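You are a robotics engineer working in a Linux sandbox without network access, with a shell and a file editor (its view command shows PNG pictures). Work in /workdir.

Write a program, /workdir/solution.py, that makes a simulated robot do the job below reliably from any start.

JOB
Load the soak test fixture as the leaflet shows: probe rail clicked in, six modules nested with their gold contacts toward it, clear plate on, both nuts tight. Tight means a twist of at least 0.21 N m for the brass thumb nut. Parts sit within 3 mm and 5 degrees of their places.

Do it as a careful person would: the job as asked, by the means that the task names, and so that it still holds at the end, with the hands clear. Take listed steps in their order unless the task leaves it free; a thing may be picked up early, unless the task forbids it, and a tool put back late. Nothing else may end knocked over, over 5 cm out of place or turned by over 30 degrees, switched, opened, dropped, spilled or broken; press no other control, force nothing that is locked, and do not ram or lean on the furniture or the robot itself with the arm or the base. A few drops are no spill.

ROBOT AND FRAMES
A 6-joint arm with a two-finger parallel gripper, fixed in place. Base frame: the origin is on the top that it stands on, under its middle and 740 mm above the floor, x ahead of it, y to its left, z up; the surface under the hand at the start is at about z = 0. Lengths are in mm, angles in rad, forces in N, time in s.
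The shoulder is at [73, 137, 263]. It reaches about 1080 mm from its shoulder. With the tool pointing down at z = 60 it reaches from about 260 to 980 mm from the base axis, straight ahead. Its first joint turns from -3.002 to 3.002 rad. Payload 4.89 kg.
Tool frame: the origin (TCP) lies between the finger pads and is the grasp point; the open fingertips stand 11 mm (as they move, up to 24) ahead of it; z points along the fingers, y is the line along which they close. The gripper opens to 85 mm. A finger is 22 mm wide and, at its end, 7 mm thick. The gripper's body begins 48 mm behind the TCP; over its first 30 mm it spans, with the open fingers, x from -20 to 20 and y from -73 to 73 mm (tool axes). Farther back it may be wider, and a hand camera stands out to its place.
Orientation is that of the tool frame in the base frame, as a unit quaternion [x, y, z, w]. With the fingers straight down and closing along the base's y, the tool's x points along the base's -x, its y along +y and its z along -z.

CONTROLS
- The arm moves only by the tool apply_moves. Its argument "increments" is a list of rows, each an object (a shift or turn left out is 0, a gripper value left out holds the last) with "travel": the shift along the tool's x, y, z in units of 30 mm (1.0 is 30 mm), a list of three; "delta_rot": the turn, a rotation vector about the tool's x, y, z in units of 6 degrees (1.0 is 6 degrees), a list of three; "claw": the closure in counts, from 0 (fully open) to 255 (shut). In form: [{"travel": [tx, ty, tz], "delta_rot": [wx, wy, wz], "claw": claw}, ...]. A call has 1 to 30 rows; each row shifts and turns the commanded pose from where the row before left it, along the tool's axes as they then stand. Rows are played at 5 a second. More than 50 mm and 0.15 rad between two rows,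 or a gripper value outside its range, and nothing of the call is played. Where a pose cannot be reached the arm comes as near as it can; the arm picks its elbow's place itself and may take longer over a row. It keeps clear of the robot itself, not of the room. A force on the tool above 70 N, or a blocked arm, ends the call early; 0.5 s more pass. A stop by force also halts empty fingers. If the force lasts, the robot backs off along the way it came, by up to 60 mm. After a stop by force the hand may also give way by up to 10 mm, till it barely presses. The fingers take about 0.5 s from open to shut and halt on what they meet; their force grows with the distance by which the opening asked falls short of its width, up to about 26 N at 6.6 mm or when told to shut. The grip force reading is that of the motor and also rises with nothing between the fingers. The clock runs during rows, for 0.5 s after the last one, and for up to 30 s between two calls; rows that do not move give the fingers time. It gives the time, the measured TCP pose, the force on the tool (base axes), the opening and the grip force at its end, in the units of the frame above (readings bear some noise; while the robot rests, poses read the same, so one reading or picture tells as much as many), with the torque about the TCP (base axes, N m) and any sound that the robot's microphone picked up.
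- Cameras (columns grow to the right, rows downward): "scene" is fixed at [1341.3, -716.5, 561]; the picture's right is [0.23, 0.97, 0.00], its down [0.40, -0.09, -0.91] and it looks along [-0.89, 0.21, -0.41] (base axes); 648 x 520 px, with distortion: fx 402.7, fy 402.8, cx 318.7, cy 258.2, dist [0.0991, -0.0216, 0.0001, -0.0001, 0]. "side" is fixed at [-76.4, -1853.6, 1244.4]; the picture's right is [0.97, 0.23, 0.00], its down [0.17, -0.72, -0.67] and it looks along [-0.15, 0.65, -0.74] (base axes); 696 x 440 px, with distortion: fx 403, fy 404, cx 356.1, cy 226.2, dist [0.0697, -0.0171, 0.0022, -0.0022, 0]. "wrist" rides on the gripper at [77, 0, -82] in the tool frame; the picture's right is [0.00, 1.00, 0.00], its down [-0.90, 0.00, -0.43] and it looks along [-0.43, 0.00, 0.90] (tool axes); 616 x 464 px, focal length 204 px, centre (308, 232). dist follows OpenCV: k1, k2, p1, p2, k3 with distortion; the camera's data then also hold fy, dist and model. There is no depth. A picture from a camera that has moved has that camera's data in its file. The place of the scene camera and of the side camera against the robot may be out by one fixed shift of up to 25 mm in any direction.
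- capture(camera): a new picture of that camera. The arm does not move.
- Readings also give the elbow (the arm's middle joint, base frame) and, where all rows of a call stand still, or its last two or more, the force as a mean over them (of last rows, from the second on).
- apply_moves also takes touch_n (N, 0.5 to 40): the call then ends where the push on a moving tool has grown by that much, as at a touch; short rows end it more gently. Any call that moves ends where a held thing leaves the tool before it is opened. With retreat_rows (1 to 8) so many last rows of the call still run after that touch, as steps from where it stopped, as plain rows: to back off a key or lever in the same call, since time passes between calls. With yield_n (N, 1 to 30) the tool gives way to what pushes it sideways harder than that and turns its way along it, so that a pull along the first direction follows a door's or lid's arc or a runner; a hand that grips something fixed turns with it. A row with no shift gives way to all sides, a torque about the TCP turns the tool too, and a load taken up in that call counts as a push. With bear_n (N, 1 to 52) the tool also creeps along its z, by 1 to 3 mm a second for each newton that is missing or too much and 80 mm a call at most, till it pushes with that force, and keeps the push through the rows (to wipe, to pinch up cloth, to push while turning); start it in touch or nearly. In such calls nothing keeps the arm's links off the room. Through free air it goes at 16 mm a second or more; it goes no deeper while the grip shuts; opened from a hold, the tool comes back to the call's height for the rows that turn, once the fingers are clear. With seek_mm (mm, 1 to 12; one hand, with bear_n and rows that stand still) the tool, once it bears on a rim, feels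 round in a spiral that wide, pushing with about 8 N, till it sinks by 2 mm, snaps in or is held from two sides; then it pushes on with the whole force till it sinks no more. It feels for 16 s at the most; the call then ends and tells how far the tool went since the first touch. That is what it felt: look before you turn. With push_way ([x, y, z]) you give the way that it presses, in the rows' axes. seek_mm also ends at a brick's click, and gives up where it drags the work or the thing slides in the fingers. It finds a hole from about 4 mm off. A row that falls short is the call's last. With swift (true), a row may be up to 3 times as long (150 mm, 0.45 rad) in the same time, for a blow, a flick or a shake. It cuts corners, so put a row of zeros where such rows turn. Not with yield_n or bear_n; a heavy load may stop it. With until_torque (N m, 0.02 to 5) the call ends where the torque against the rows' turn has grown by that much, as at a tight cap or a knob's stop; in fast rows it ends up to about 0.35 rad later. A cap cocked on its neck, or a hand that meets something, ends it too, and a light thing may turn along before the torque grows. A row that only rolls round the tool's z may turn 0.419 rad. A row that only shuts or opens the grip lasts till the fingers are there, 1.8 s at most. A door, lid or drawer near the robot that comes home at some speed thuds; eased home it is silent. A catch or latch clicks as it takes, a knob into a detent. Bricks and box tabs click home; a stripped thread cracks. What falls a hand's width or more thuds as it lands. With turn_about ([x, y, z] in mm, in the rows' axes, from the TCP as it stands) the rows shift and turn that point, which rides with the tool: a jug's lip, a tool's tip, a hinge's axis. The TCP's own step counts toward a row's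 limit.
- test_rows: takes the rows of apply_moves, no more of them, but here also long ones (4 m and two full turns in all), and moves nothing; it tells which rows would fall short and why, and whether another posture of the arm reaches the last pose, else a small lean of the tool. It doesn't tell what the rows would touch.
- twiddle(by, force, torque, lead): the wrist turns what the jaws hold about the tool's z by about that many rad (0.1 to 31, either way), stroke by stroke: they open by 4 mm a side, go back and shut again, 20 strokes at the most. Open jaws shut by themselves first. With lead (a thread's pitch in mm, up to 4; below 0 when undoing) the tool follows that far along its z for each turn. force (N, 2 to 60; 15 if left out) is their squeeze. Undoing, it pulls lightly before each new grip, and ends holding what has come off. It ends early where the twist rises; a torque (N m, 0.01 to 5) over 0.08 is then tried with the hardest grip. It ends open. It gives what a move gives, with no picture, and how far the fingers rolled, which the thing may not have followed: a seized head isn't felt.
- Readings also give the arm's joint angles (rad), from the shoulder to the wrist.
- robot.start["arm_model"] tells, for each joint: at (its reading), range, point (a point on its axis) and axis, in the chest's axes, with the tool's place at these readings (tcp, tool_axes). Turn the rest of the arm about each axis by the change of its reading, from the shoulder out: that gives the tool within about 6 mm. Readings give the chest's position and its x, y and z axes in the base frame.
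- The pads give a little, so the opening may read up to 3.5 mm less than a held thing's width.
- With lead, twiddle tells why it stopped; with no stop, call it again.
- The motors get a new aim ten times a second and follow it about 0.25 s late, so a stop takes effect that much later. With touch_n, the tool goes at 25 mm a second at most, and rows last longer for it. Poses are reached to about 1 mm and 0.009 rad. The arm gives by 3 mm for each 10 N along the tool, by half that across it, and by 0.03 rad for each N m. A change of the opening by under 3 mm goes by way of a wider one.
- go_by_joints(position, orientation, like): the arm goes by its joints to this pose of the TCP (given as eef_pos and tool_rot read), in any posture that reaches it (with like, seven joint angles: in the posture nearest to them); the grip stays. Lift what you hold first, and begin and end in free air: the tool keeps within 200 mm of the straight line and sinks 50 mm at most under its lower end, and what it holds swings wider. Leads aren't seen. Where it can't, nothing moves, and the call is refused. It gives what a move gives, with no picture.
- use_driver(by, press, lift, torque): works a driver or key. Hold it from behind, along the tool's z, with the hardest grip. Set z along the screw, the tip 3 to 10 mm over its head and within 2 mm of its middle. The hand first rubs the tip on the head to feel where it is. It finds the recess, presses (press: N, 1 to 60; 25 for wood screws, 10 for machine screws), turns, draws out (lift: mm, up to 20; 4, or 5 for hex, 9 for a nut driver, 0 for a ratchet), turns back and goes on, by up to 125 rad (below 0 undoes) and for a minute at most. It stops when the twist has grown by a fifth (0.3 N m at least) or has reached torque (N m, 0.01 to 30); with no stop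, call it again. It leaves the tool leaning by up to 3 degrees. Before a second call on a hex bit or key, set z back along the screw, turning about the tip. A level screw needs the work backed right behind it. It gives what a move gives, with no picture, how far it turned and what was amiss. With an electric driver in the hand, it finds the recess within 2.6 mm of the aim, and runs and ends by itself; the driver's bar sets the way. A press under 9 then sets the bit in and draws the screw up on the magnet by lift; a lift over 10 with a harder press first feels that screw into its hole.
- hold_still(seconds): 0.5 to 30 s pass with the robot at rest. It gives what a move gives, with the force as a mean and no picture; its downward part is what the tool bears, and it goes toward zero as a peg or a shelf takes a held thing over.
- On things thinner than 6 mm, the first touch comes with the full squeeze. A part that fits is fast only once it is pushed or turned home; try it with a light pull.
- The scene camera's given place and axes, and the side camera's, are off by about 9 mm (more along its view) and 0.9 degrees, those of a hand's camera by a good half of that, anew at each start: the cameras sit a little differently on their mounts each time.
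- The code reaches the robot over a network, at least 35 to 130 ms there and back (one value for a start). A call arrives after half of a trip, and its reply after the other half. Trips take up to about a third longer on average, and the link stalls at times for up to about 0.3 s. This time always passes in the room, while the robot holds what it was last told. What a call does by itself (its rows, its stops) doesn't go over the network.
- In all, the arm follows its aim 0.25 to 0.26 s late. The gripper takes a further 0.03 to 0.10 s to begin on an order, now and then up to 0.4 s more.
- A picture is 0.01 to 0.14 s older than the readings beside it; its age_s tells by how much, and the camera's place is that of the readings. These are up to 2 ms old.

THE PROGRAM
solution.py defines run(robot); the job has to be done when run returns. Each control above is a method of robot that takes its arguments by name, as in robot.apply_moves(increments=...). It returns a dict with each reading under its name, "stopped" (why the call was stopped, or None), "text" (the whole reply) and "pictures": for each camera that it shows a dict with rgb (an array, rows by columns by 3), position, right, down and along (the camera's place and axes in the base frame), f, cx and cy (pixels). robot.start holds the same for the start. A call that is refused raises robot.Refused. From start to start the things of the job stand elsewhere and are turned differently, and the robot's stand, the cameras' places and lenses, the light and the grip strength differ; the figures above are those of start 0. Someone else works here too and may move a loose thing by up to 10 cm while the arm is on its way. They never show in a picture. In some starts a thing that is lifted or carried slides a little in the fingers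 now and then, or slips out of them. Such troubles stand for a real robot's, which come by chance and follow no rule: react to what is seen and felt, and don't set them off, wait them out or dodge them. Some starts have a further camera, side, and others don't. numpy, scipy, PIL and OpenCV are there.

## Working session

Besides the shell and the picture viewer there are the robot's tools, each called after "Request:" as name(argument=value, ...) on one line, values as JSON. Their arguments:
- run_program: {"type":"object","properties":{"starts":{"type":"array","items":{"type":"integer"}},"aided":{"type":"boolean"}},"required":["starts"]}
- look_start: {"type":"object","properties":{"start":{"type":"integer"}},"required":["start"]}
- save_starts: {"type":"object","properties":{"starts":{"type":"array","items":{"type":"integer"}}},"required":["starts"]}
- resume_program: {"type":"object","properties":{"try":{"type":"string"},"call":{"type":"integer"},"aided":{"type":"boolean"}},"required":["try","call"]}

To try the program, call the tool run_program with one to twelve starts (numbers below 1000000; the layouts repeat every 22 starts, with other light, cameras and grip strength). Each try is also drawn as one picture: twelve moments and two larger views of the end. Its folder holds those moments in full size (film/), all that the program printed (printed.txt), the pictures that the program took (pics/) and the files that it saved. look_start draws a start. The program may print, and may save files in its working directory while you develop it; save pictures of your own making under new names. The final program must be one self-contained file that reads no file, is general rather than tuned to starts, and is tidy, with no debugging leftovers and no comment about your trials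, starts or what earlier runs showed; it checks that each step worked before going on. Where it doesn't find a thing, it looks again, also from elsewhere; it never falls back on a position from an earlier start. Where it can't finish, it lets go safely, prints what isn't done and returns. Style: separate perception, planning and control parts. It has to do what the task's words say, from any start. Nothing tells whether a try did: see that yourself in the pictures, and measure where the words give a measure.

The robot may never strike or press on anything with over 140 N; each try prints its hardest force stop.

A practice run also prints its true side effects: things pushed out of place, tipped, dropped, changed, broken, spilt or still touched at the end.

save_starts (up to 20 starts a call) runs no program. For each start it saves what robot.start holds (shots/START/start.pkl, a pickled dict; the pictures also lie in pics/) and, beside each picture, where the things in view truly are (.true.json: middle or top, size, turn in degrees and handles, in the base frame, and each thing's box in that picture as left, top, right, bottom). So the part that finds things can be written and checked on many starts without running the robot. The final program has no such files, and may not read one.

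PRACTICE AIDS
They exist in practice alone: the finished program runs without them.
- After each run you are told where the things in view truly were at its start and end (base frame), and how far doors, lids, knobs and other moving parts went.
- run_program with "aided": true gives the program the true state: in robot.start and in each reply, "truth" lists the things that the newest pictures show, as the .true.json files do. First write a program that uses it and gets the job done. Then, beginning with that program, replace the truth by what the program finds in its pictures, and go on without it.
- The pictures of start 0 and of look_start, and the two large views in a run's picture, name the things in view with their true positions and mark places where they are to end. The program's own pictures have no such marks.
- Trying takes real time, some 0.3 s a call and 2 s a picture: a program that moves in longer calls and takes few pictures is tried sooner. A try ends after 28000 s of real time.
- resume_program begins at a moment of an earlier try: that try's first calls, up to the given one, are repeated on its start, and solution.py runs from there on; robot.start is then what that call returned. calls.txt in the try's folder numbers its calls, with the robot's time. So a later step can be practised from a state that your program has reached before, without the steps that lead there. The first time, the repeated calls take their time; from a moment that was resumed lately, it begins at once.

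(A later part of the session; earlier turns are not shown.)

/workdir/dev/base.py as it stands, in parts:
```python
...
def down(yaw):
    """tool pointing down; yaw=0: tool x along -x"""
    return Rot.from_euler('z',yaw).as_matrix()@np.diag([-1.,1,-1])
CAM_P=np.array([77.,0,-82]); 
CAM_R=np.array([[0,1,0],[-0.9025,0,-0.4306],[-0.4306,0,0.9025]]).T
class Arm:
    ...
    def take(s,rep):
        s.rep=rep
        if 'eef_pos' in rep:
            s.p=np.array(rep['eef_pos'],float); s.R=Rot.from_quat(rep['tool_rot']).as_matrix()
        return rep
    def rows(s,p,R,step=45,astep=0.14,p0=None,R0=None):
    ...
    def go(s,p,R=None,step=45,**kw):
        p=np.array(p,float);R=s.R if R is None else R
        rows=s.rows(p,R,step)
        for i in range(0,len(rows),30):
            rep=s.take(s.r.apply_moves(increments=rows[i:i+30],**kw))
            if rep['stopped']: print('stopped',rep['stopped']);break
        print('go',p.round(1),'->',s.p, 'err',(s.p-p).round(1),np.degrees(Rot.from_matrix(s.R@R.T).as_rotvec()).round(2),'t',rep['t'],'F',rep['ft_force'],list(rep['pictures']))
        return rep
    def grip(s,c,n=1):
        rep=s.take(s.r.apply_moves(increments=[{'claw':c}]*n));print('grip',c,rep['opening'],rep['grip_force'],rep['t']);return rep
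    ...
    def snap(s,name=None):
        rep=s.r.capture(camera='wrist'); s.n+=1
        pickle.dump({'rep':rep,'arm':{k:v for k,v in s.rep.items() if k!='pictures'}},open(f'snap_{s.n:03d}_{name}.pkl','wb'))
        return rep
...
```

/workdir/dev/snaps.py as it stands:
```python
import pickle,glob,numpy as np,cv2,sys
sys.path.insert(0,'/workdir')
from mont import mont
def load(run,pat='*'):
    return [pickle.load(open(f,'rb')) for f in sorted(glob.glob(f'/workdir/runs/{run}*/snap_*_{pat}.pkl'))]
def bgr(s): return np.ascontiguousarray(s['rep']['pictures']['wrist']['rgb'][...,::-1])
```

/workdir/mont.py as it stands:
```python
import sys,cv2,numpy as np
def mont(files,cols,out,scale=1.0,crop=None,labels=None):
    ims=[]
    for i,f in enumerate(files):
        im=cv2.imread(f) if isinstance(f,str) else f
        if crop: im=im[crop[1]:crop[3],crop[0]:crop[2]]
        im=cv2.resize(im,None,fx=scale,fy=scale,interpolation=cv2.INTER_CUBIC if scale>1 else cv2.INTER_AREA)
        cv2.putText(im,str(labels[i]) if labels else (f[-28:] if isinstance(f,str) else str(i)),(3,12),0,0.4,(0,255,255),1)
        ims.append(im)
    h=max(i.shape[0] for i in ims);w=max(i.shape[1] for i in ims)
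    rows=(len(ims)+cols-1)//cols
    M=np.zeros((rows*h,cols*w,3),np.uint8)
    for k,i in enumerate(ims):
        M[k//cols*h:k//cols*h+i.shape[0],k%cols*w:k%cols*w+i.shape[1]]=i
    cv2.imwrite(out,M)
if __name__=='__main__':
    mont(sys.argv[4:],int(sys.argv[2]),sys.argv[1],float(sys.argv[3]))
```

View /workdir/tmp/a.png

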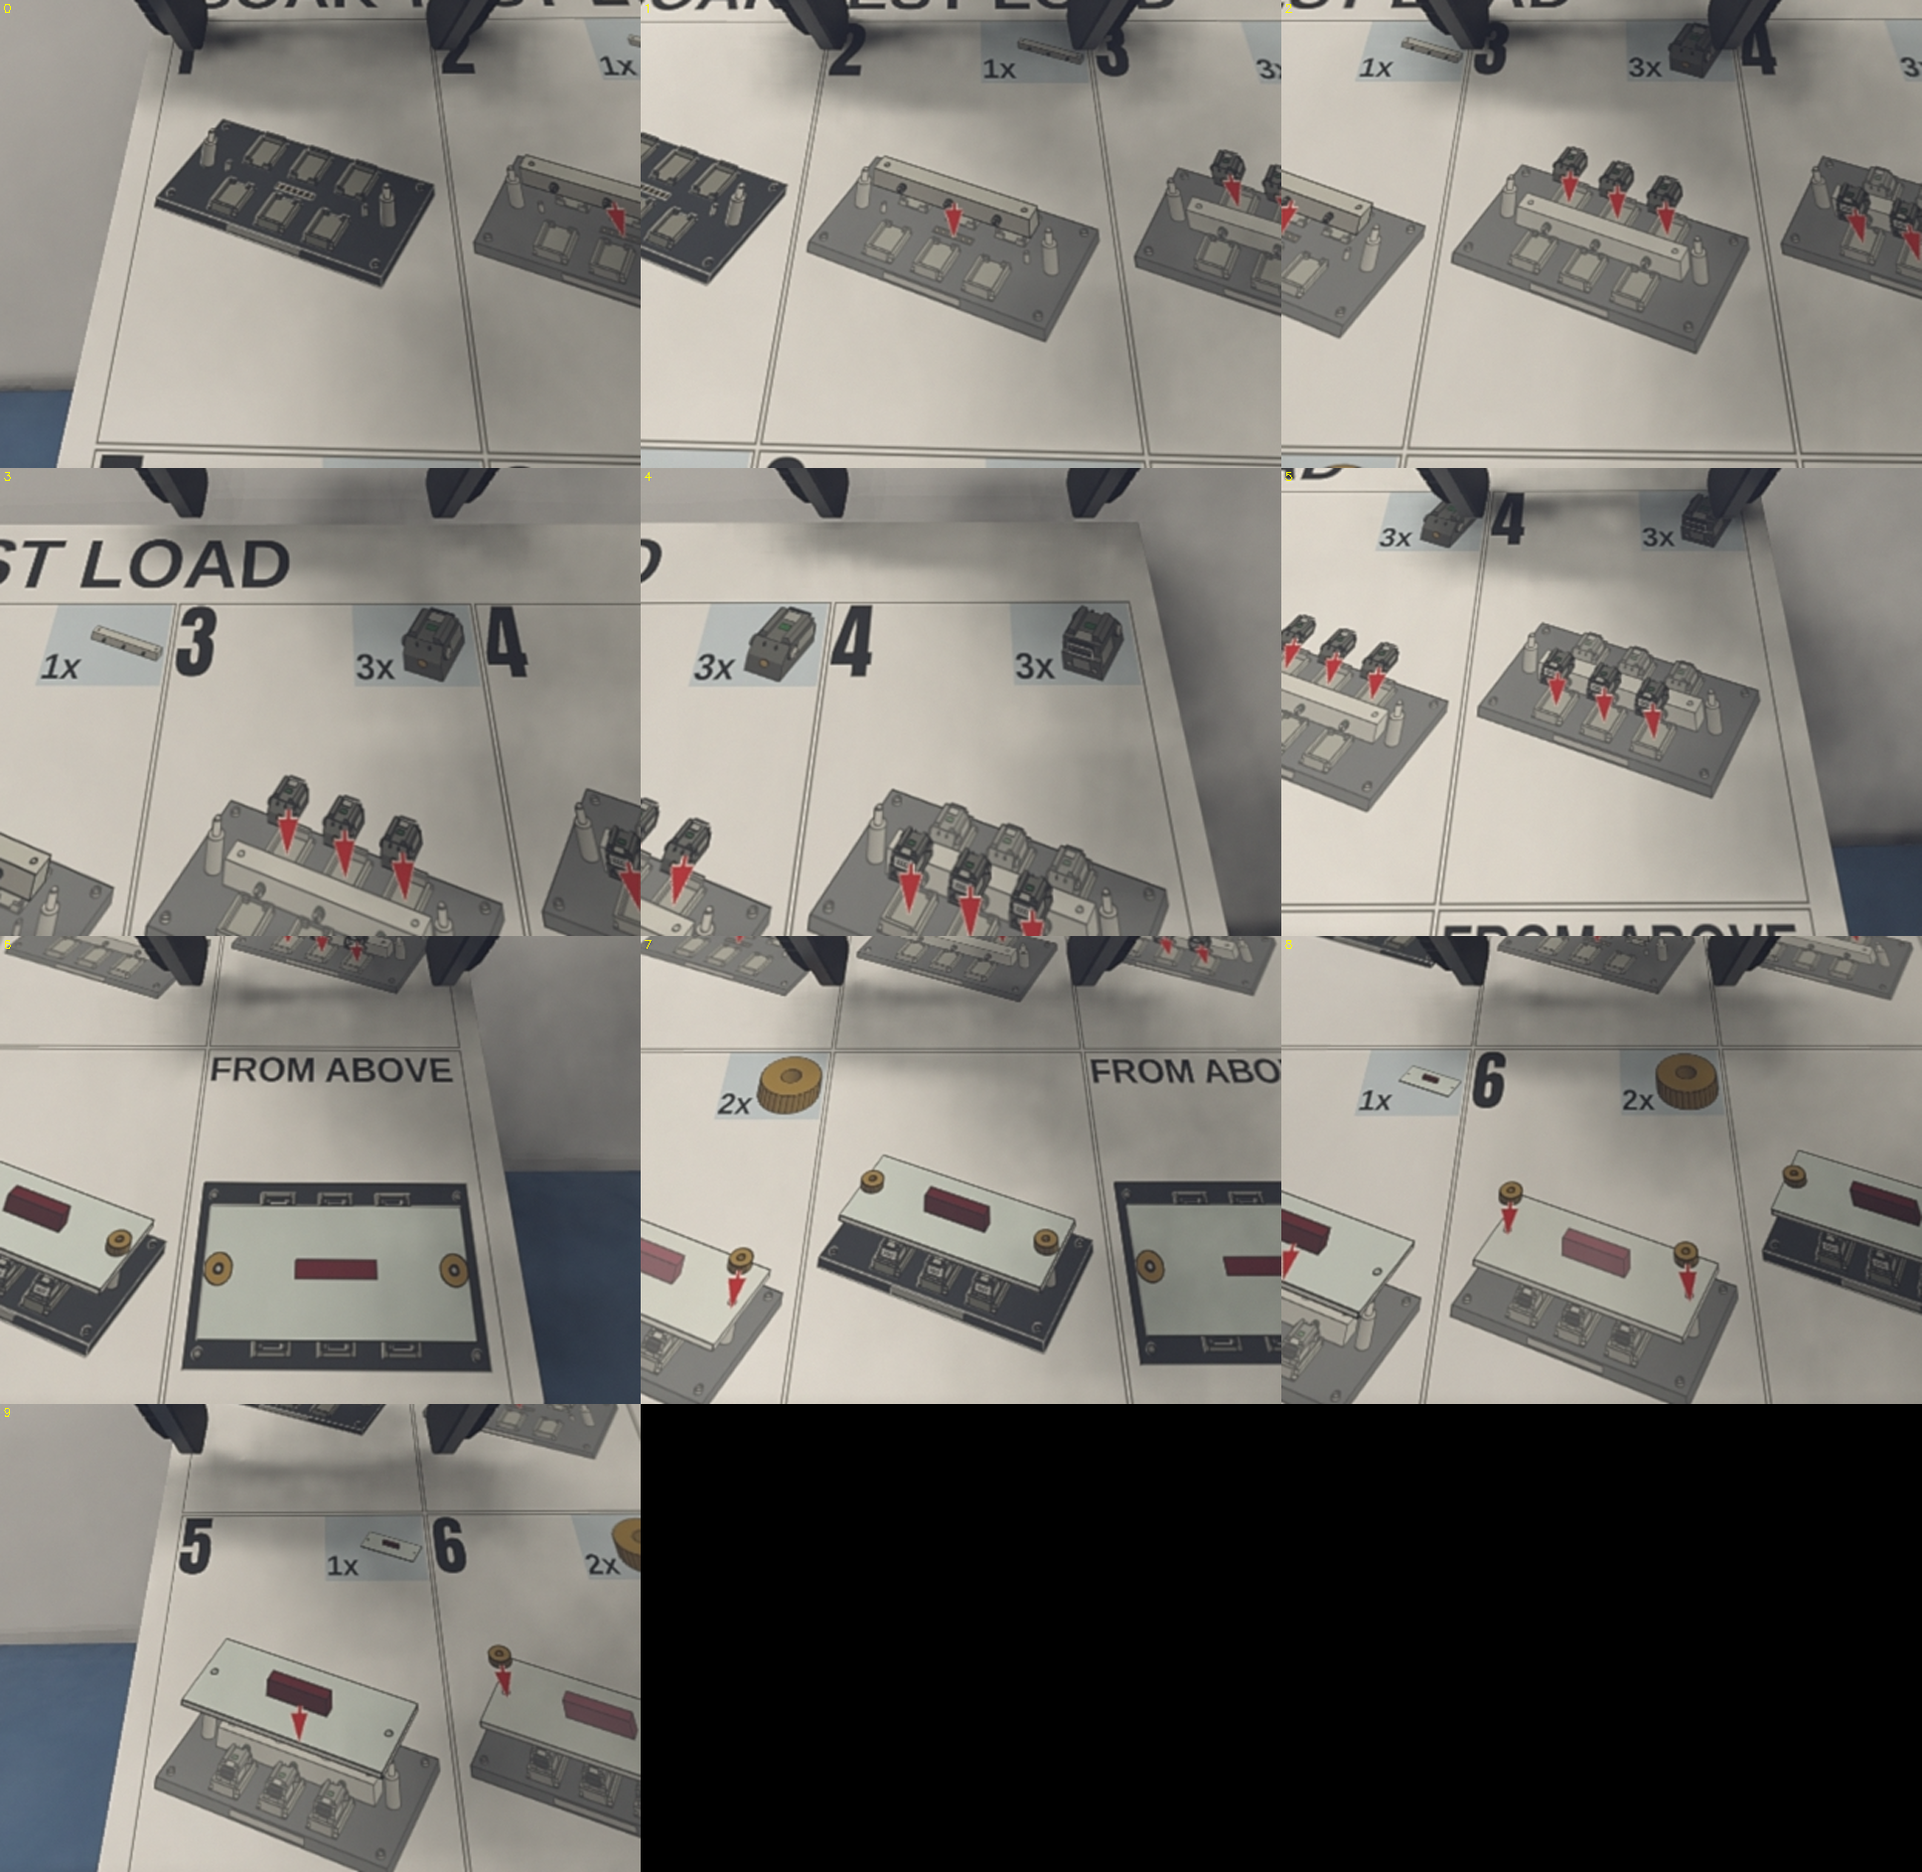

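View /workdir/tmp/b.png

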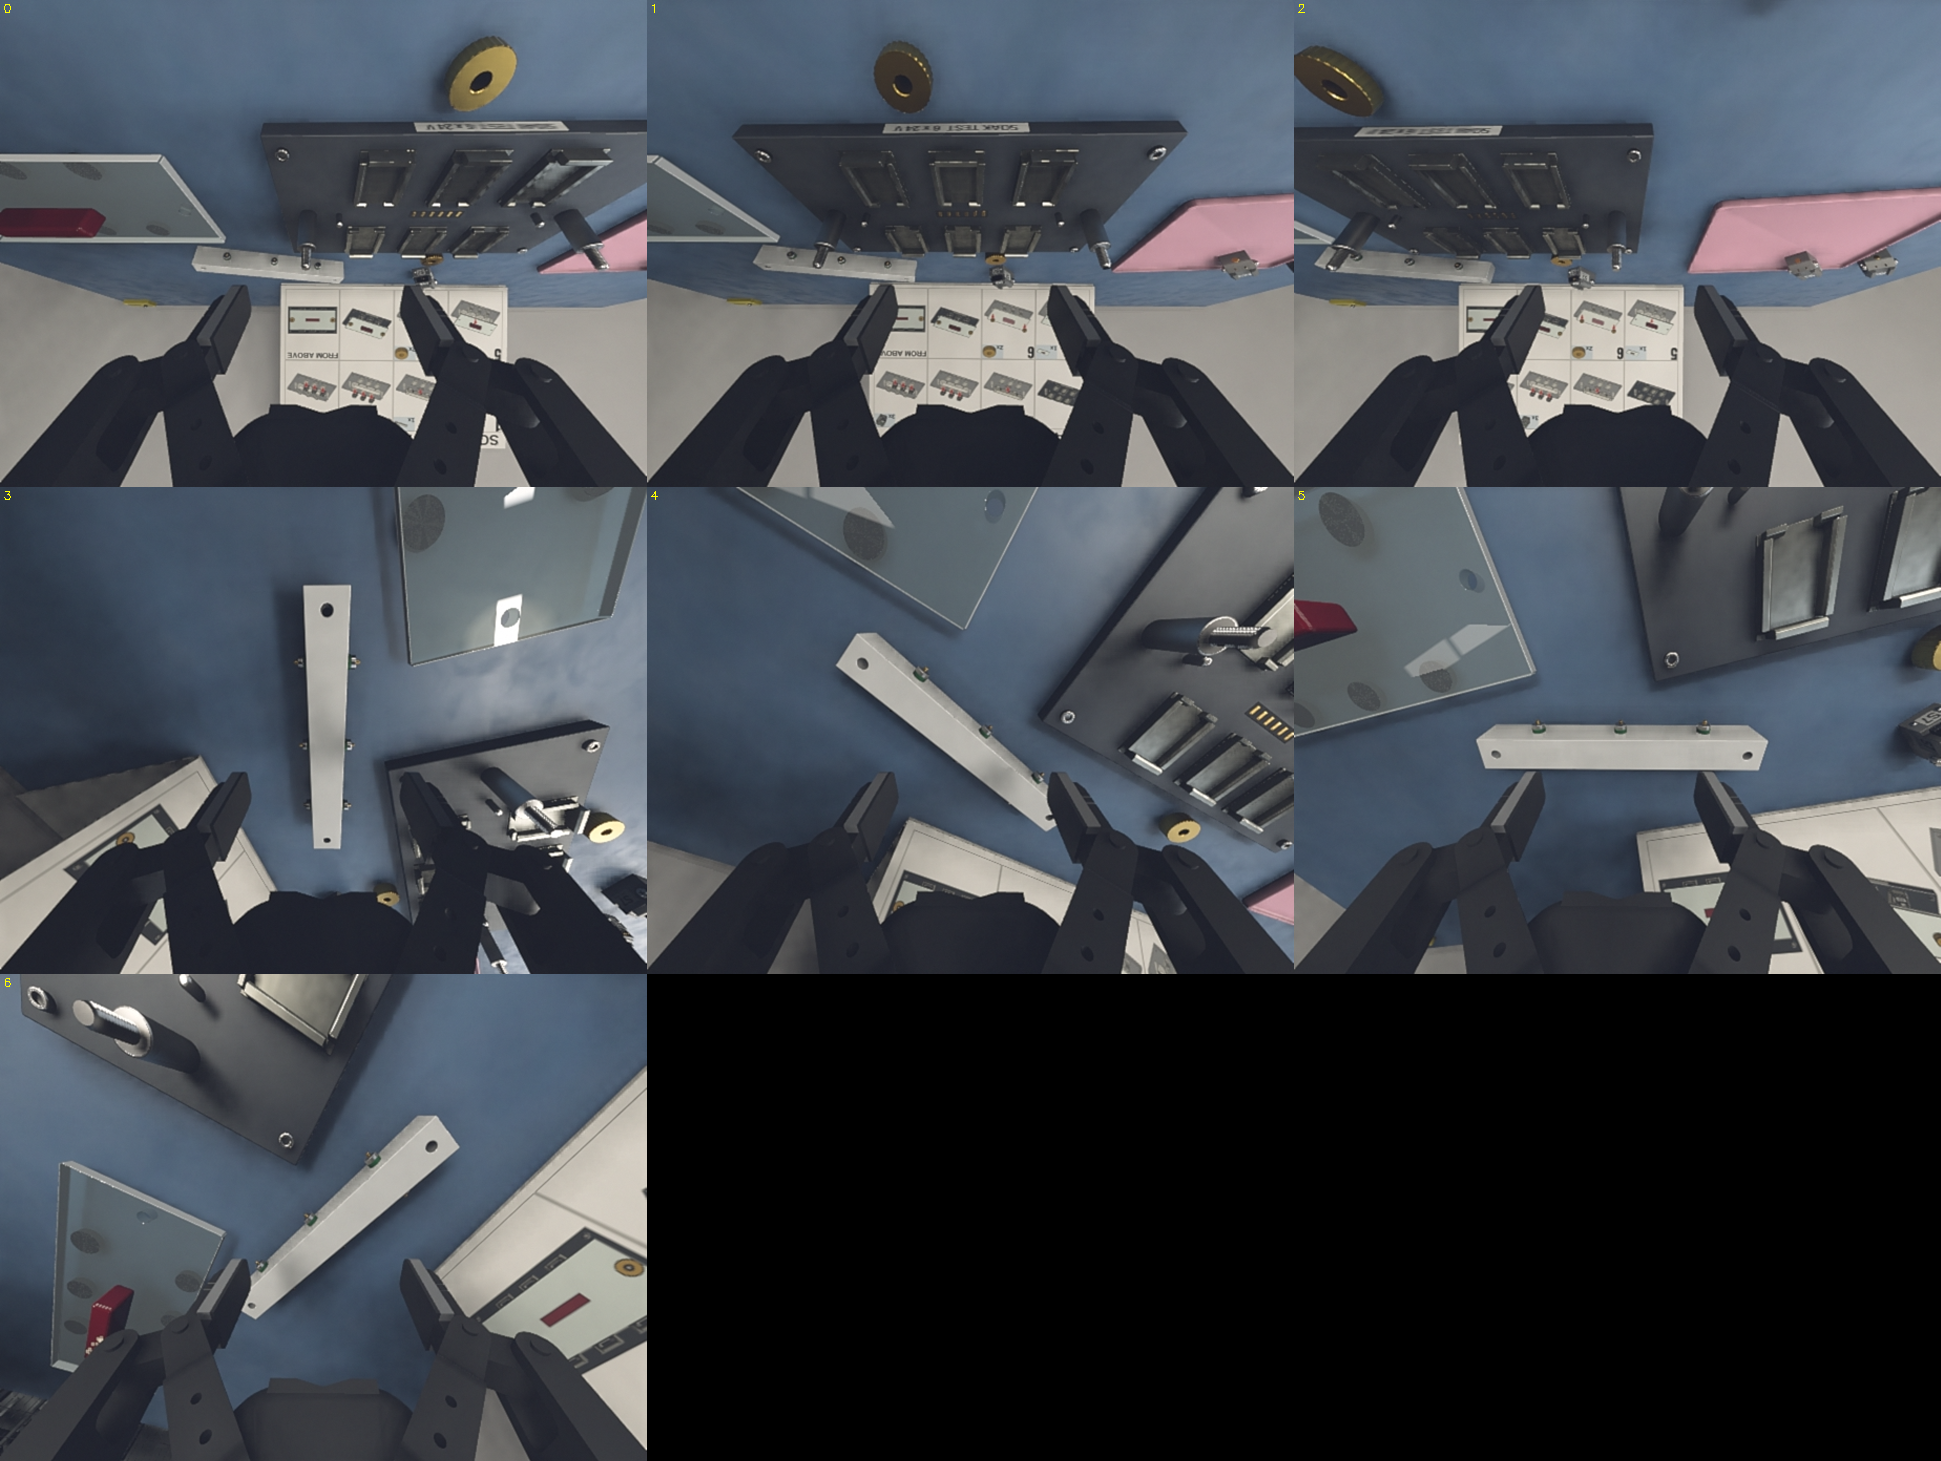

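```bash
cd /workdir; cat > dev/geo.py <<'E'
import numpy as np,cv2
from scipy.spatial.transform import Rotation as Rot
class View:
    def __init__(s,pic,cal=np.zeros(7)):
        s.pic=pic; s.rgb=pic['rgb']; s.set(cal)
    def set(s,cal):
        p=s.pic
        R=np.array([p['right'],p['down'],p['along']],float).T
        u,_,v=np.linalg.svd(R);R=u@v
        s.c=np.array(p['position'],float)+R@cal[:3]; s.R=R@Rot.from_rotvec(cal[3:6]).as_matrix()
        s.f=p['f']*(1+(cal[6] if len(cal)>6 else 0)); s.pp=np.array([p['cx'],p['cy']])-0.5
        return s
    def proj(s,P):
        q=(np.asarray(P,float)-s.c)@s.R
        return q[...,:2]/q[...,2:]*s.f+s.pp
    def ray(s,uv):
        uv=np.asarray(uv,float)
        d=np.concatenate([(uv-s.pp)/s.f,np.ones(uv.shape[:-1]+(1,))],-1)
        return d@s.R.T
    def hit(s,uv,z):
        d=s.ray(uv); return s.c+d*((z-s.c[2])/d[...,2:])
    def ortho(s,o,ex,ey,xr,yr,res,interp=cv2.INTER_CUBIC):
        xs=np.arange(xr[0],xr[1]+1e-6,res); ys=np.arange(yr[1],yr[0]-1e-6,-res)
        P=np.array(o,float)+xs[None,:,None]*np.array(ex,float)+ys[:,None,None]*np.array(ey,float)
        uv=s.proj(P).astype(np.float32)
        return cv2.remap(s.rgb,uv[...,0],uv[...,1],interp)
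def grid(im,xr,yr,res,step=10):
    im=np.ascontiguousarray(im[...,::-1])
    for x in np.arange(np.ceil(xr[0]/step)*step,xr[1]+.01,step):
        u=int(round((x-xr[0])/res)); cv2.line(im,(u,0),(u,8),(0,255,255),1); cv2.putText(im,f'{x:g}',(u-8,20),0,0.35,(0,255,255),1)
        for y in np.arange(np.ceil(yr[0]/step)*step,yr[1]+.01,step):
            v=int(round((yr[1]-y)/res)); cv2.circle(im,(u,v),1,(0,0,255),-1)
    for y in np.arange(np.ceil(yr[0]/step)*step,yr[1]+.01,step):
        v=int(round((yr[1]-y)/res)); cv2.line(im,(0,v),(8,v),(0,255,255),1); cv2.putText(im,f'{y:g}',(10,v+4),0,0.35,(0,255,255),1)
    return im
E
python3 - <<'E'
import sys; sys.path.insert(0,'dev')
from snaps import *
from geo import *
S=load('006','cal')
for s in S[:4]:
    p=s['rep']['pictures']['wrist']; a=s['arm']
    R=Rot.from_quat(a['tool_rot']).as_matrix()
    print(R.T@(p['position']-np.array(a['eef_pos'])), (R.T@np.array([p['right'],p['down'],p['along']]).T).T.round(4).tolist(),p['age_s'])
xr=(-160,160);yr=(-100,100)
ims=[grid(View(S[i]['rep']['pictures']['wrist']).ortho([490,-280,12],[1,0,0],[0,1,0],xr,yr,0.33),xr,yr,0.33,20) for i in [0,5,8,13]]
mont(ims,2,'tmp/a.png')
E
```

```text
[ 77.49812057   0.69638917 -81.61033238] [[0.0006, 1.0, -0.0003], [-0.9019, 0.0004, -0.4321], [-0.432, 0.0006, 0.9018]] 0.096
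[ 77.55549105   0.85314089 -81.53353886] [[-0.0004, 1.0, 0.0005], [-0.9019, -0.0002, -0.432], [-0.432, -0.0006, 0.9019]] 0.099
[ 76.94301513   0.82836861 -81.43645515] [[-0.0013, 1.0, 0.0007], [-0.9018, -0.0008, -0.4323], [-0.4323, -0.0012, 0.9017]] 0.122
[ 76.87937204   0.75068143 -81.93636941] [[-0.0013, 1.0, 0.0008], [-0.9018, -0.0009, -0.4321], [-0.4321, -0.0013, 0.9018]] 0.115
```

View /workdir/tmp/a.png

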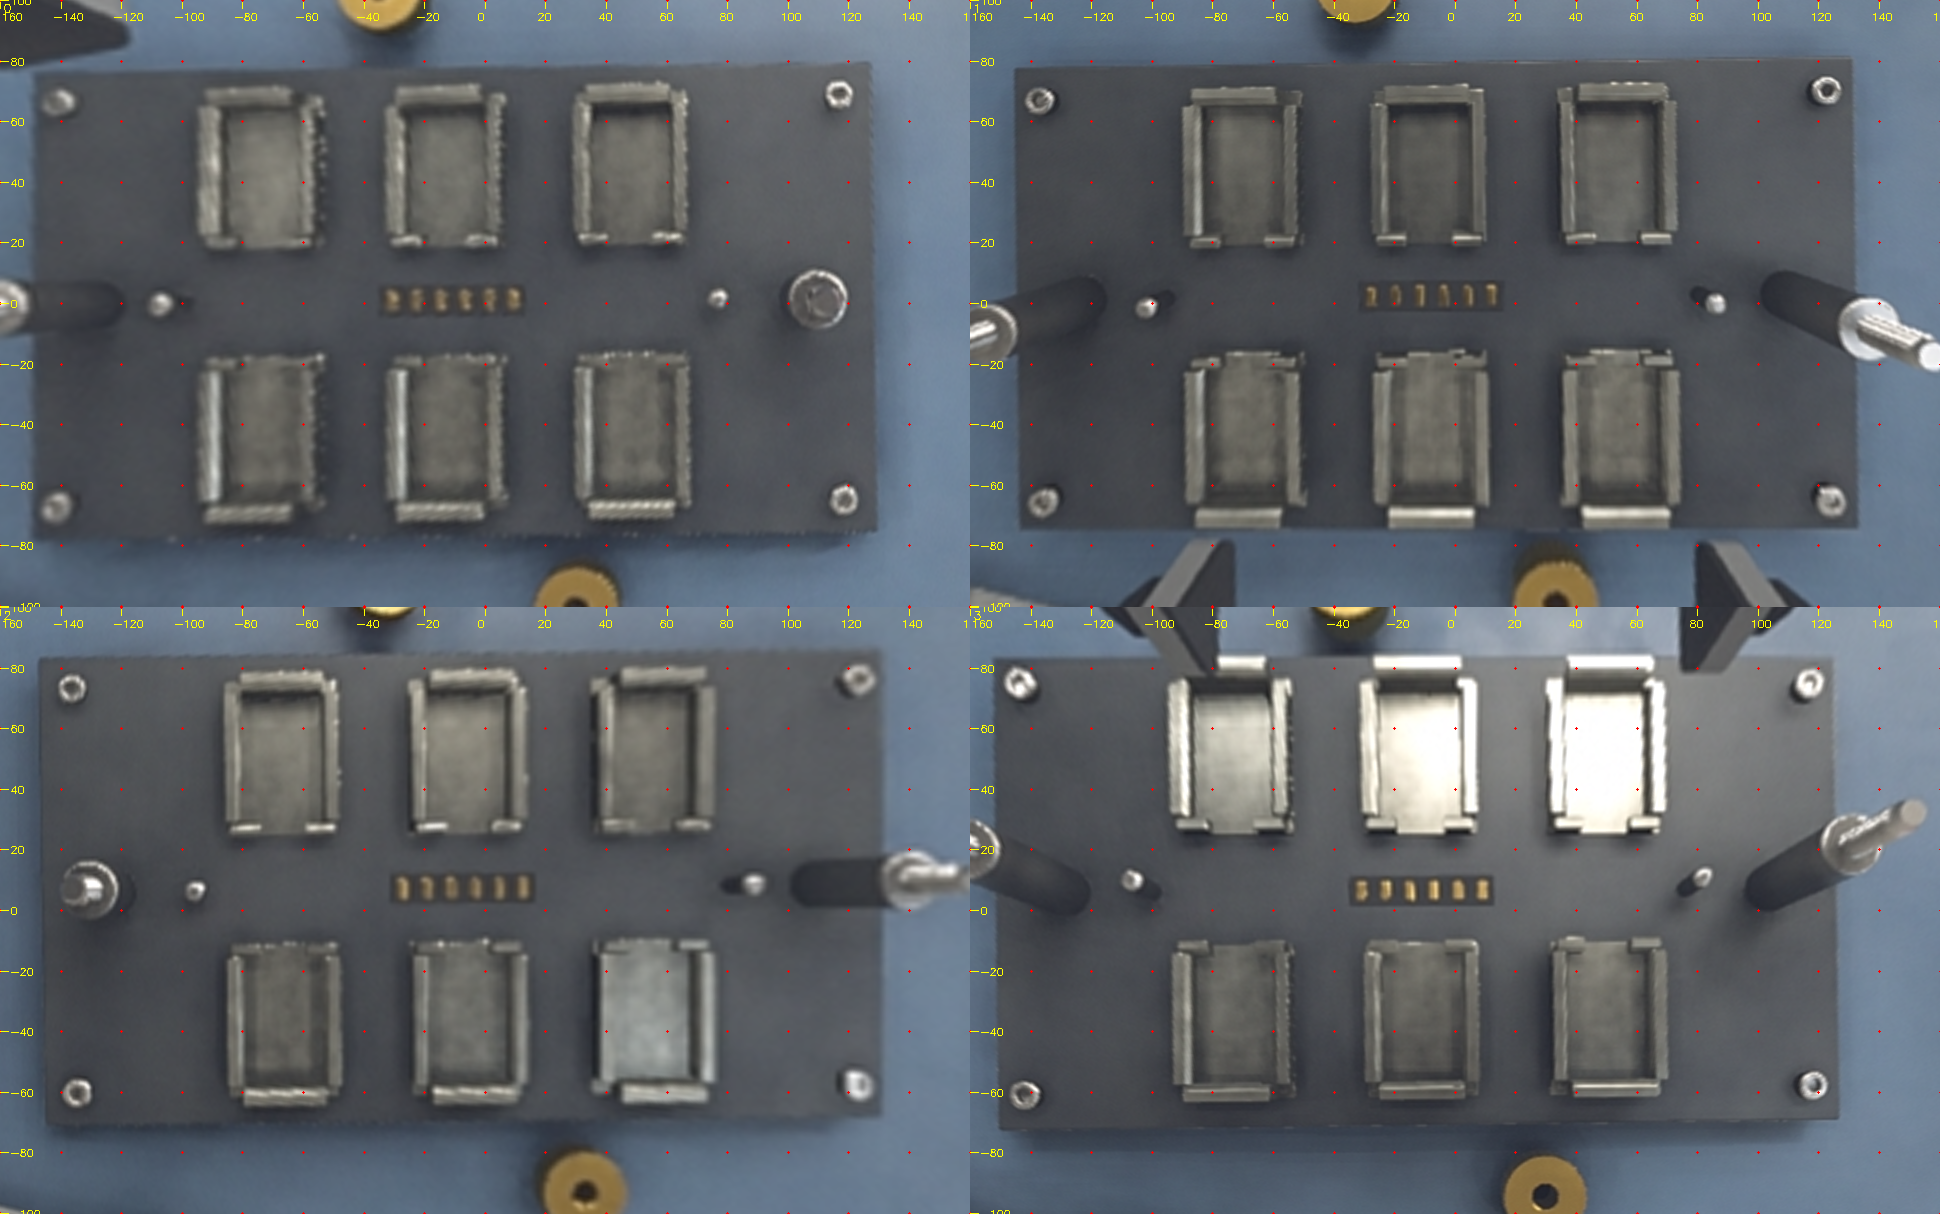

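```bash
cd /workdir; cat dev/base.py > solution.py; cat >> solution.py <<'E'
def run(robot):
    a=Arm(robot)
    D=np.radians
    def show(tag,rep):
        c=robot.capture(camera='wrist')['pictures']['wrist']
        R=np.array([c['right'],c['down'],c['along']]).T@CAM_R.T
        print(tag,rep['t'],rep['eef_pos'],rep['tool_rot'],'cam->tcp',(c['position']-R@CAM_P).round(2),np.degrees(Rot.from_matrix(R@down(0).T).as_rotvec()).round(3),rep['joint angles'],rep['ft_force'])
    for P in [[450,-250,200],[650,-150,100],[650,-150,60]]:
        show('go',a.go(P,down(0)))
        for i in range(3): show('still',a.take(robot.apply_moves(increments=[{}])))
        show('hold',a.take(robot.hold_still(seconds=1)))
        show('hold',a.take(robot.hold_still(seconds=1)))
        for i in range(3): show('corr',a.go(P,down(0)))
    for i in range(5): show('step',a.take(robot.apply_moves(increments=[{'travel':[0.3/30,0,0]}])))
    for c in [50,100,150,200,255,200,150,100,50,0]:
        a.grip(c); a.snap('grip')
    print(a.rep['text'])
    print(robot.test_rows(increments=a.rows(np.array([941,-386,20.]),down(0),step=500)))
E
```

```text
(no output)
```

Request:
run_program(starts=[1])

```text
start 1: the program ran to its end; ended at 45 s after 85 calls; force stops 0; side effects: none; picture: runs/008_start1/film.png
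truly, at the start (base frame, mm): silver sensor module middle [844.0, -385.0, 18.0], turned -128.0 degrees; silver sensor module middle [660.0, -118.0, 14.0], turned 54.0 degrees; silver sensor module middle [791.0, -116.0, 14.0], turned -135.0 degrees; silver sensor module middle [580.0, -107.0, 14.0], turned -128.0 degrees; silver sensor module middle [941.0, -386.0, 14.0], turned -140.0 degrees; silver sensor module middle [537.0, -444.0, 14.0], turned 33.0 degrees; clear hold-down plate middle [135.0, -271.0, 19.0], turned 179.0 degrees; white probe rail middle [307.0, -394.0, 13.0], turned -14.0 degrees; brass thumb nut middle [456.0, -170.0, 7.0], turned 27.0 degrees; brass thumb nut middle [520.0, -377.0, 7.0], turned 117.0 degrees; leaflet middle [505.0, -583.0, 133.0], turned 180.0 degrees
truly, at the end (base frame, mm): silver sensor module middle [844.0, -385.0, 18.0], turned -128.0 degrees; silver sensor module middle [660.0, -118.0, 14.0], turned 54.0 degrees; silver sensor module middle [791.0, -116.0, 14.0], turned -135.0 degrees; silver sensor module middle [580.0, -107.0, 14.0], turned -128.0 degrees; silver sensor module middle [941.0, -386.0, 14.0], turned -140.0 degrees; silver sensor module middle [537.0, -444.0, 14.0], turned 33.0 degrees; clear hold-down plate middle [135.0, -271.0, 19.0], turned 179.0 degrees; white probe rail middle [307.0, -394.0, 13.0], turned -14.0 degrees; brass thumb nut middle [456.0, -170.0, 7.0], turned 27.0 degrees; brass thumb nut middle [520.0, -377.0, 7.0], turned 117.0 degrees; pink antistatic tray middle [803.0, -339.0, 5.0], turned -175.0 degrees; leaflet middle [505.0, -583.0, 133.0], turned 180.0 degrees
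[ 650.52 -150.96   59.34] [-0.065  0.05  -0.419] [-0.471, 0.625, 0.0, 1.841, 2.466, 1.571, -0.464] [0.2, -1.0, -0.4]
go [ 650. -150.   60.] -> [ 650.9 -150.    59.8] err [ 0.9  0.  -0.2] [0.   0.   0.11] t 29.7 F [0.1, -0.6, -0.7] []
corr 29.7 [650.9, -150.0, 59.8] [-0.001, 1.0, 0.0, 0.0] cam->tcp [ 651.4  -150.48   59.62] [-0.068  0.064  0.09 ] [-0.469, 0.627, 0.0, 1.838, 2.464, 1.571, -0.471] [0.1, -0.6, -0.7]
step 30.6 [650.7, -149.9, 58.7] [-0.001, 1.0, 0.0, 0.0] cam->tcp [ 651.21 -150.68   58.42] [-0.073  0.059  0.097] [-0.469, 0.628, 0.0, 1.84, 2.468, 1.571, -0.471] [0.4, -0.5, 1.0]
step 31.4 [650.7, -149.9, 58.8] [-0.001, 1.0, 0.0, 0.0] cam->tcp [ 651.23 -150.68   58.44] [-0.073  0.046  0.097] [-0.469, 0.628, 0.0, 1.84, 2.468, 1.571, -0.471] [0.0, 0.4, -0.1]
step 32.3 [649.9, -151.0, 58.5] [-0.001, 1.0, 0.0, 0.0] cam->tcp [ 650.83 -151.16   58.25] [-0.052  0.044  0.082] [-0.473, 0.628, 0.0, 1.84, 2.468, 1.571, -0.473] [-0.8, 0.1, 0.3]
step 33.1 [650.1, -150.7, 58.4] [-0.001, 1.0, 0.0, 0.0] cam->tcp [ 650.81 -151.17   58.13] [-0.057  0.056  0.08 ] [-0.471, 0.628, 0.0, 1.84, 2.468, 1.571, -0.473] [1.0, -0.1, -0.4]
step 34.0 [650.1, -150.7, 58.5] [-0.001, 1.0, 0.0, 0.0] cam->tcp [ 650.81 -151.17   58.23] [-0.059  0.056  0.083] [-0.471, 0.628, 0.0, 1.84, 2.468, 1.571, -0.473] [0.6, -0.4, -0.3]
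grip 50 67.8 0.1 35.1
grip 100 51.7 0.0 36.1
grip 150 35.2 0.1 37.2
grip 200 17.8 0.1 38.3
grip 255 0.2 21.3 39.3
grip 200 18.3 0.1 40.4
grip 150 34.7 0.0 41.4
grip 100 52.1 0.0 42.5
grip 50 69.1 0.0 43.5
grip 0 84.9 0.0 44.6
t: 44.6
eef_pos: [649.3, -150.4, 58.5]
tool_rot: [-0.001, 1.0, 0.0, 0.0]
ft_force: [0.3, 0.1, 0.1]
mean force: [-0.13, -0.04, -0.13]
ft_torque: [0.01, -0.03, 0.0]
opening: 84.9
grip_force: 0.0
joint angles: [-0.473, 0.627, 0.0, 1.843, 2.47, 1.571, -0.473]
elbow: [286.6, -107.7, 606.4]
joints allow a turn about the tool's z of: [3.491, -2.443]
chest position: [0.1, -0.1, 263.2]
chest axes: [[1.0, 0.0, 0.0], [0.0, 1.0, 0.0], [0.0, 0.0, 1.0]]
{'stopped': None, 'text': 'would fall short: row 1 (row 1: joint 3 at its end (1 is at the shoulder); short by 36.0 mm and 0.0 rad; no clear posture reaches the last pose from here; it does with the tool turned by [0.0, -0.524, 0.0] rad about the base axes)', 'would fall short': 'row 1 (row 1: joint 3 at its end (1 is at the shoulder); short by 36.0 mm and 0.0 rad; no clear posture reaches the last pose from here; it does with the tool turned by [0.0, -0.524, 0.0] rad about the base axes)', 'pictures': {}}
```

```bash
cd /workdir; grep -v '^go \[' runs/008_start1/printed.txt | head -36 | cut -c1-220
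```

```text
go 1.4 [450.2, -250.1, 199.9] [-0.001, 1.0, -0.002, -0.001] cam->tcp [ 450.9  -250.85  199.83] [-0.177  0.133  0.075] [-0.86, 0.087, 0.0, 2.155, 2.246, 1.574, -0.862] [-0.6, 1.1, -0.6]
still 2.2 [450.1, -250.6, 200.3] [-0.001, 1.0, 0.0, 0.0] cam->tcp [ 450.72 -251.36  200.04] [-0.057  0.051  0.095] [-0.864, 0.087, 0.0, 2.155, 2.243, 1.571, -0.866] [-0.2, 0.3, -0.4]
still 3.1 [450.1, -250.6, 200.3] [-0.001, 1.0, 0.0, 0.0] cam->tcp [ 450.7  -251.35  199.92] [-0.061  0.064  0.098] [-0.864, 0.087, 0.0, 2.155, 2.243, 1.571, -0.866] [0.8, 0.2, -0.4]
still 3.9 [450.1, -250.6, 200.3] [-0.001, 1.0, 0.0, 0.0] cam->tcp [ 450.7  -251.35  199.92] [-0.061  0.064  0.098] [-0.864, 0.087, 0.0, 2.155, 2.243, 1.571, -0.866] [-0.2, 0.3, -1.0]
hold 5.6 [450.1, -250.6, 200.2] [-0.001, 1.0, 0.0, 0.0] cam->tcp [ 450.7  -251.35  199.92] [-0.061  0.064  0.098] [-0.864, 0.087, 0.0, 2.155, 2.243, 1.571, -0.866] [0.5, 0.2, 0.7]
hold 7.2 [450.1, -250.6, 200.2] [-0.001, 1.0, 0.0, 0.0] cam->tcp [ 450.71 -251.35  199.92] [-0.061  0.059  0.098] [-0.864, 0.087, 0.0, 2.155, 2.243, 1.571, -0.866] [-0.1, 0.1, 0.2]
corr 8.1 [450.1, -250.6, 200.3] [-0.001, 1.0, 0.0, 0.0] cam->tcp [ 450.71 -251.35  199.93] [-0.061  0.056  0.098] [-0.864, 0.087, 0.0, 2.155, 2.243, 1.571, -0.866] [0.2, -0.4, -0.1]
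corr 8.9 [450.0, -249.5, 199.2] [0.003, 1.0, 0.0, 0.0] cam->tcp [ 450.49 -250.22  198.82] [-0.046  0.067 -0.408] [-0.862, 0.087, 0.0, 2.159, 2.246, 1.571, -0.855] [0.0, 0.2, 0.1]
corr 9.8 [450.0, -249.6, 200.4] [-0.001, 1.0, 0.0, 0.0] cam->tcp [ 450.51 -250.19  199.93] [-0.075  0.056  0.091] [-0.862, 0.086, 0.0, 2.157, 2.243, 1.571, -0.864] [0.0, 0.6, -0.2]
go 11.8 [648.6, -149.9, 101.3] [-0.001, 1.0, -0.001, -0.001] cam->tcp [ 648.94 -150.78  101.04] [-0.076  0.118  0.097] [-0.471, 0.546, 0.0, 1.829, 2.374, 1.573, -0.473] [-0.4, -0.4, -0.6]
still 12.7 [648.4, -150.3, 101.4] [-0.001, 1.0, 0.0, 0.0] cam->tcp [ 648.74 -151.06  101.14] [-0.052  0.041  0.084] [-0.473, 0.546, 0.0, 1.831, 2.377, 1.571, -0.475] [-0.5, 0.6, -1.1]
still 13.5 [648.4, -150.3, 101.3] [-0.001, 1.0, 0.0, 0.0] cam->tcp [ 648.73 -151.06  101.04] [-0.053  0.046  0.087] [-0.473, 0.546, 0.0, 1.831, 2.377, 1.571, -0.475] [0.6, -0.4, -0.1]
still 14.4 [648.4, -150.3, 101.4] [-0.001, 1.0, 0.0, 0.0] cam->tcp [ 648.73 -151.06  101.04] [-0.053  0.046  0.087] [-0.473, 0.546, 0.0, 1.831, 2.377, 1.571, -0.475] [0.1, -0.4, -0.9]
hold 16.2 [648.4, -150.3, 101.4] [-0.001, 1.0, 0.0, 0.0] cam->tcp [ 648.73 -151.06  101.04] [-0.053  0.046  0.087] [-0.473, 0.546, 0.0, 1.831, 2.377, 1.571, -0.475] [0.1, -0.3, 0.8]
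hold 17.8 [648.4, -150.3, 101.4] [-0.001, 1.0, 0.0, 0.0] cam->tcp [ 648.73 -151.06  101.04] [-0.053  0.046  0.087] [-0.473, 0.546, 0.0, 1.831, 2.377, 1.571, -0.475] [-0.2, 0.5, 0.7]
corr 18.7 [650.1, -149.9, 99.1] [-0.001, 1.0, 0.0, 0.0] cam->tcp [ 650.7  -150.45   99.1 ] [-0.046  0.072  0.086] [-0.469, 0.553, 0.0, 1.826, 2.379, 1.571, -0.471] [0.5, -0.6, 1.0]
corr 19.6 [650.1, -149.9, 99.1] [0.003, 1.0, 0.0, 0.0] cam->tcp [ 650.92 -150.45   98.94] [-0.059  0.051 -0.417] [-0.471, 0.553, 0.0, 1.826, 2.379, 1.571, -0.463] [-0.4, -0.1, 0.1]
corr 20.4 [651.3, -149.7, 100.3] [-0.001, 1.0, 0.0, 0.0] cam->tcp [ 651.74 -150.32   99.95] [-0.046  0.038  0.113] [-0.469, 0.553, 0.0, 1.822, 2.375, 1.571, -0.471] [0.4, 0.3, -1.1]
go 21.3 [648.7, -149.6, 60.7] [-0.001, 1.0, 0.0, 0.0] cam->tcp [ 649.07 -150.42   60.58] [-0.045  0.09   0.107] [-0.471, 0.621, 0.0, 1.845, 2.466, 1.571, -0.473] [-0.1, 0.5, -0.7]
still 22.1 [648.7, -149.5, 60.9] [-0.001, 1.0, 0.0, 0.0] cam->tcp [ 649.1  -150.35   60.72] [-0.06   0.064  0.103] [-0.471, 0.62, 0.0, 1.845, 2.466, 1.571, -0.473] [-0.4, -0.7, -0.5]
still 23.0 [648.6, -149.5, 60.9] [-0.001, 1.0, 0.0, 0.0] cam->tcp [ 649.01 -150.34   60.71] [-0.056  0.067  0.102] [-0.471, 0.62, 0.0, 1.845, 2.466, 1.571, -0.473] [0.3, -0.2, 0.2]
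still 23.8 [648.6, -149.5, 60.9] [-0.001, 1.0, 0.0, 0.0] cam->tcp [ 649.1  -150.34   60.72] [-0.056  0.064  0.102] [-0.471, 0.62, 0.0, 1.845, 2.466, 1.571, -0.473] [0.4, 0.9, 0.4]
hold 25.5 [648.6, -149.6, 60.9] [-0.001, 1.0, 0.0, 0.0] cam->tcp [ 649.1  -150.34   60.72] [-0.056  0.064  0.102] [-0.471, 0.62, 0.0, 1.845, 2.466, 1.571, -0.473] [0.4, 0.0, 0.3]
hold 27.1 [648.6, -149.5, 60.9] [-0.001, 1.0, 0.0, 0.0] cam->tcp [ 649.   -150.34   60.72] [-0.057  0.064  0.105] [-0.471, 0.62, 0.0, 1.845, 2.466, 1.571, -0.473] [0.0, 0.6, -0.4]
corr 28.0 [650.7, -150.2, 59.7] [-0.001, 1.0, 0.0, 0.0] cam->tcp [ 651.26 -150.64   59.38] [-0.057  0.095  0.102] [-0.469, 0.627, 0.0, 1.838, 2.464, 1.571, -0.471] [0.5, 0.3, 0.0]
corr 28.9 [649.6, -150.1, 59.7] [0.003, 1.0, 0.0, 0.0] cam->tcp [ 650.52 -150.96   59.34] [-0.065  0.05  -0.419] [-0.471, 0.625, 0.0, 1.841, 2.466, 1.571, -0.464] [0.2, -1.0, -0.4]
corr 29.7 [650.9, -150.0, 59.8] [-0.001, 1.0, 0.0, 0.0] cam->tcp [ 651.4  -150.48   59.62] [-0.068  0.064  0.09 ] [-0.469, 0.627, 0.0, 1.838, 2.464, 1.571, -0.471] [0.1, -0.6, -0.7]
step 30.6 [650.7, -149.9, 58.7] [-0.001, 1.0, 0.0, 0.0] cam->tcp [ 651.21 -150.68   58.42] [-0.073  0.059  0.097] [-0.469, 0.628, 0.0, 1.84, 2.468, 1.571, -0.471] [0.4, -0.5, 1.0]
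step 31.4 [650.7, -149.9, 58.8] [-0.001, 1.0, 0.0, 0.0] cam->tcp [ 651.23 -150.68   58.44] [-0.073  0.046  0.097] [-0.469, 0.628, 0.0, 1.84, 2.468, 1.571, -0.471] [0.0, 0.4, -0.1]
step 32.3 [649.9, -151.0, 58.5] [-0.001, 1.0, 0.0, 0.0] cam->tcp [ 650.83 -151.16   58.25] [-0.052  0.044  0.082] [-0.473, 0.628, 0.0, 1.84, 2.468, 1.571, -0.473] [-0.8, 0.1, 0.3]
step 33.1 [650.1, -150.7, 58.4] [-0.001, 1.0, 0.0, 0.0] cam->tcp [ 650.81 -151.17   58.13] [-0.057  0.056  0.08 ] [-0.471, 0.628, 0.0, 1.84, 2.468, 1.571, -0.473] [1.0, -0.1, -0.4]
step 34.0 [650.1, -150.7, 58.5] [-0.001, 1.0, 0.0, 0.0] cam->tcp [ 650.81 -151.17   58.23] [-0.059  0.056  0.083] [-0.471, 0.628, 0.0, 1.84, 2.468, 1.571, -0.473] [0.6, -0.4, -0.3]
grip 50 67.8 0.1 35.1
grip 100 51.7 0.0 36.1
grip 150 35.2 0.1 37.2
grip 200 17.8 0.1 38.3
```

```bash
cd /workdir; cat dev/base.py > solution.py; cat >> solution.py <<'E'
def run(robot):
    a=Arm(robot)
    D=np.radians
    log=[]
    p=a.p.copy();R=a.R.copy()
    def mv(tag,p1,R1,still=1,step=45,cap=False):
        nonlocal p,R
        p1=np.array(p1,float)
        rep=a.take(robot.apply_moves(increments=a.rows(p1,R1,step=step,p0=p,R0=R)+[{}]*still))
        p,R=p1,R1
        e={'tag':tag,'p':p,'R':R,'rep':{k:v for k,v in rep.items() if k!='pictures'}}
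        if cap:
            c=robot.capture(camera='wrist')['pictures']['wrist']; e['cam']={k:v for k,v in c.items() if k!='rgb'}
        log.append(e)
    mv('a',[600,-200,150],down(0))
    for ax in range(3):
        for sgn in [1]*16+[-1]*16:
            mv(f'ax{ax}',p+np.eye(3)[ax]*0.25*sgn,R,0,cap=(ax==0))
    y=0
    for sgn in [1]*14+[-1]*14:
        y+=sgn*0.1
        mv('yaw',p,down(D(y)),0)
    rng=np.random.default_rng(0)
    for i in range(30):
        mv('rnd',[600,-200,180]+rng.uniform(-1,1,3)*[150,100,50],down(rng.uniform(-1,1)),1,cap=True)
    for i in range(10):
        mv('rep',[600,-200,150]+rng.uniform(-1,1,3)*[50,50,30],down(0),0)
        mv('rep0',[600,-200,150],down(0),1)
    pickle.dump(log,open('log.pkl','wb'))
E
```

```text
(no output)
```

Request:
run_program(starts=[1])

```text
start 1: the program ran to its end; ended at 181 s after 237 calls; force stops 0; side effects: none; picture: runs/009_start1/film.png
truly, at the start (base frame, mm): silver sensor module middle [844.0, -385.0, 18.0], turned -128.0 degrees; silver sensor module middle [660.0, -118.0, 14.0], turned 54.0 degrees; silver sensor module middle [791.0, -116.0, 14.0], turned -135.0 degrees; silver sensor module middle [580.0, -107.0, 14.0], turned -128.0 degrees; silver sensor module middle [941.0, -386.0, 14.0], turned -140.0 degrees; silver sensor module middle [537.0, -444.0, 14.0], turned 33.0 degrees; clear hold-down plate middle [135.0, -271.0, 19.0], turned 179.0 degrees; white probe rail middle [307.0, -394.0, 13.0], turned -14.0 degrees; brass thumb nut middle [456.0, -170.0, 7.0], turned 27.0 degrees; brass thumb nut middle [520.0, -377.0, 7.0], turned 117.0 degrees; leaflet middle [505.0, -583.0, 133.0], turned 180.0 degrees
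truly, at the end (base frame, mm): silver sensor module middle [844.0, -385.0, 18.0], turned -128.0 degrees; silver sensor module middle [660.0, -118.0, 14.0], turned 54.0 degrees; silver sensor module middle [791.0, -116.0, 14.0], turned -135.0 degrees; silver sensor module middle [580.0, -107.0, 14.0], turned -128.0 degrees; silver sensor module middle [941.0, -386.0, 14.0], turned -140.0 degrees; silver sensor module middle [537.0, -444.0, 14.0], turned 33.0 degrees; clear hold-down plate middle [135.0, -271.0, 19.0], turned 179.0 degrees; white probe rail middle [307.0, -394.0, 13.0], turned -14.0 degrees; brass thumb nut middle [456.0, -170.0, 7.0], turned 27.0 degrees; brass thumb nut middle [520.0, -377.0, 7.0], turned 117.0 degrees; pink antistatic tray middle [803.0, -339.0, 5.0], turned -175.0 degrees; leaflet middle [505.0, -583.0, 133.0], turned 180.0 degrees
```

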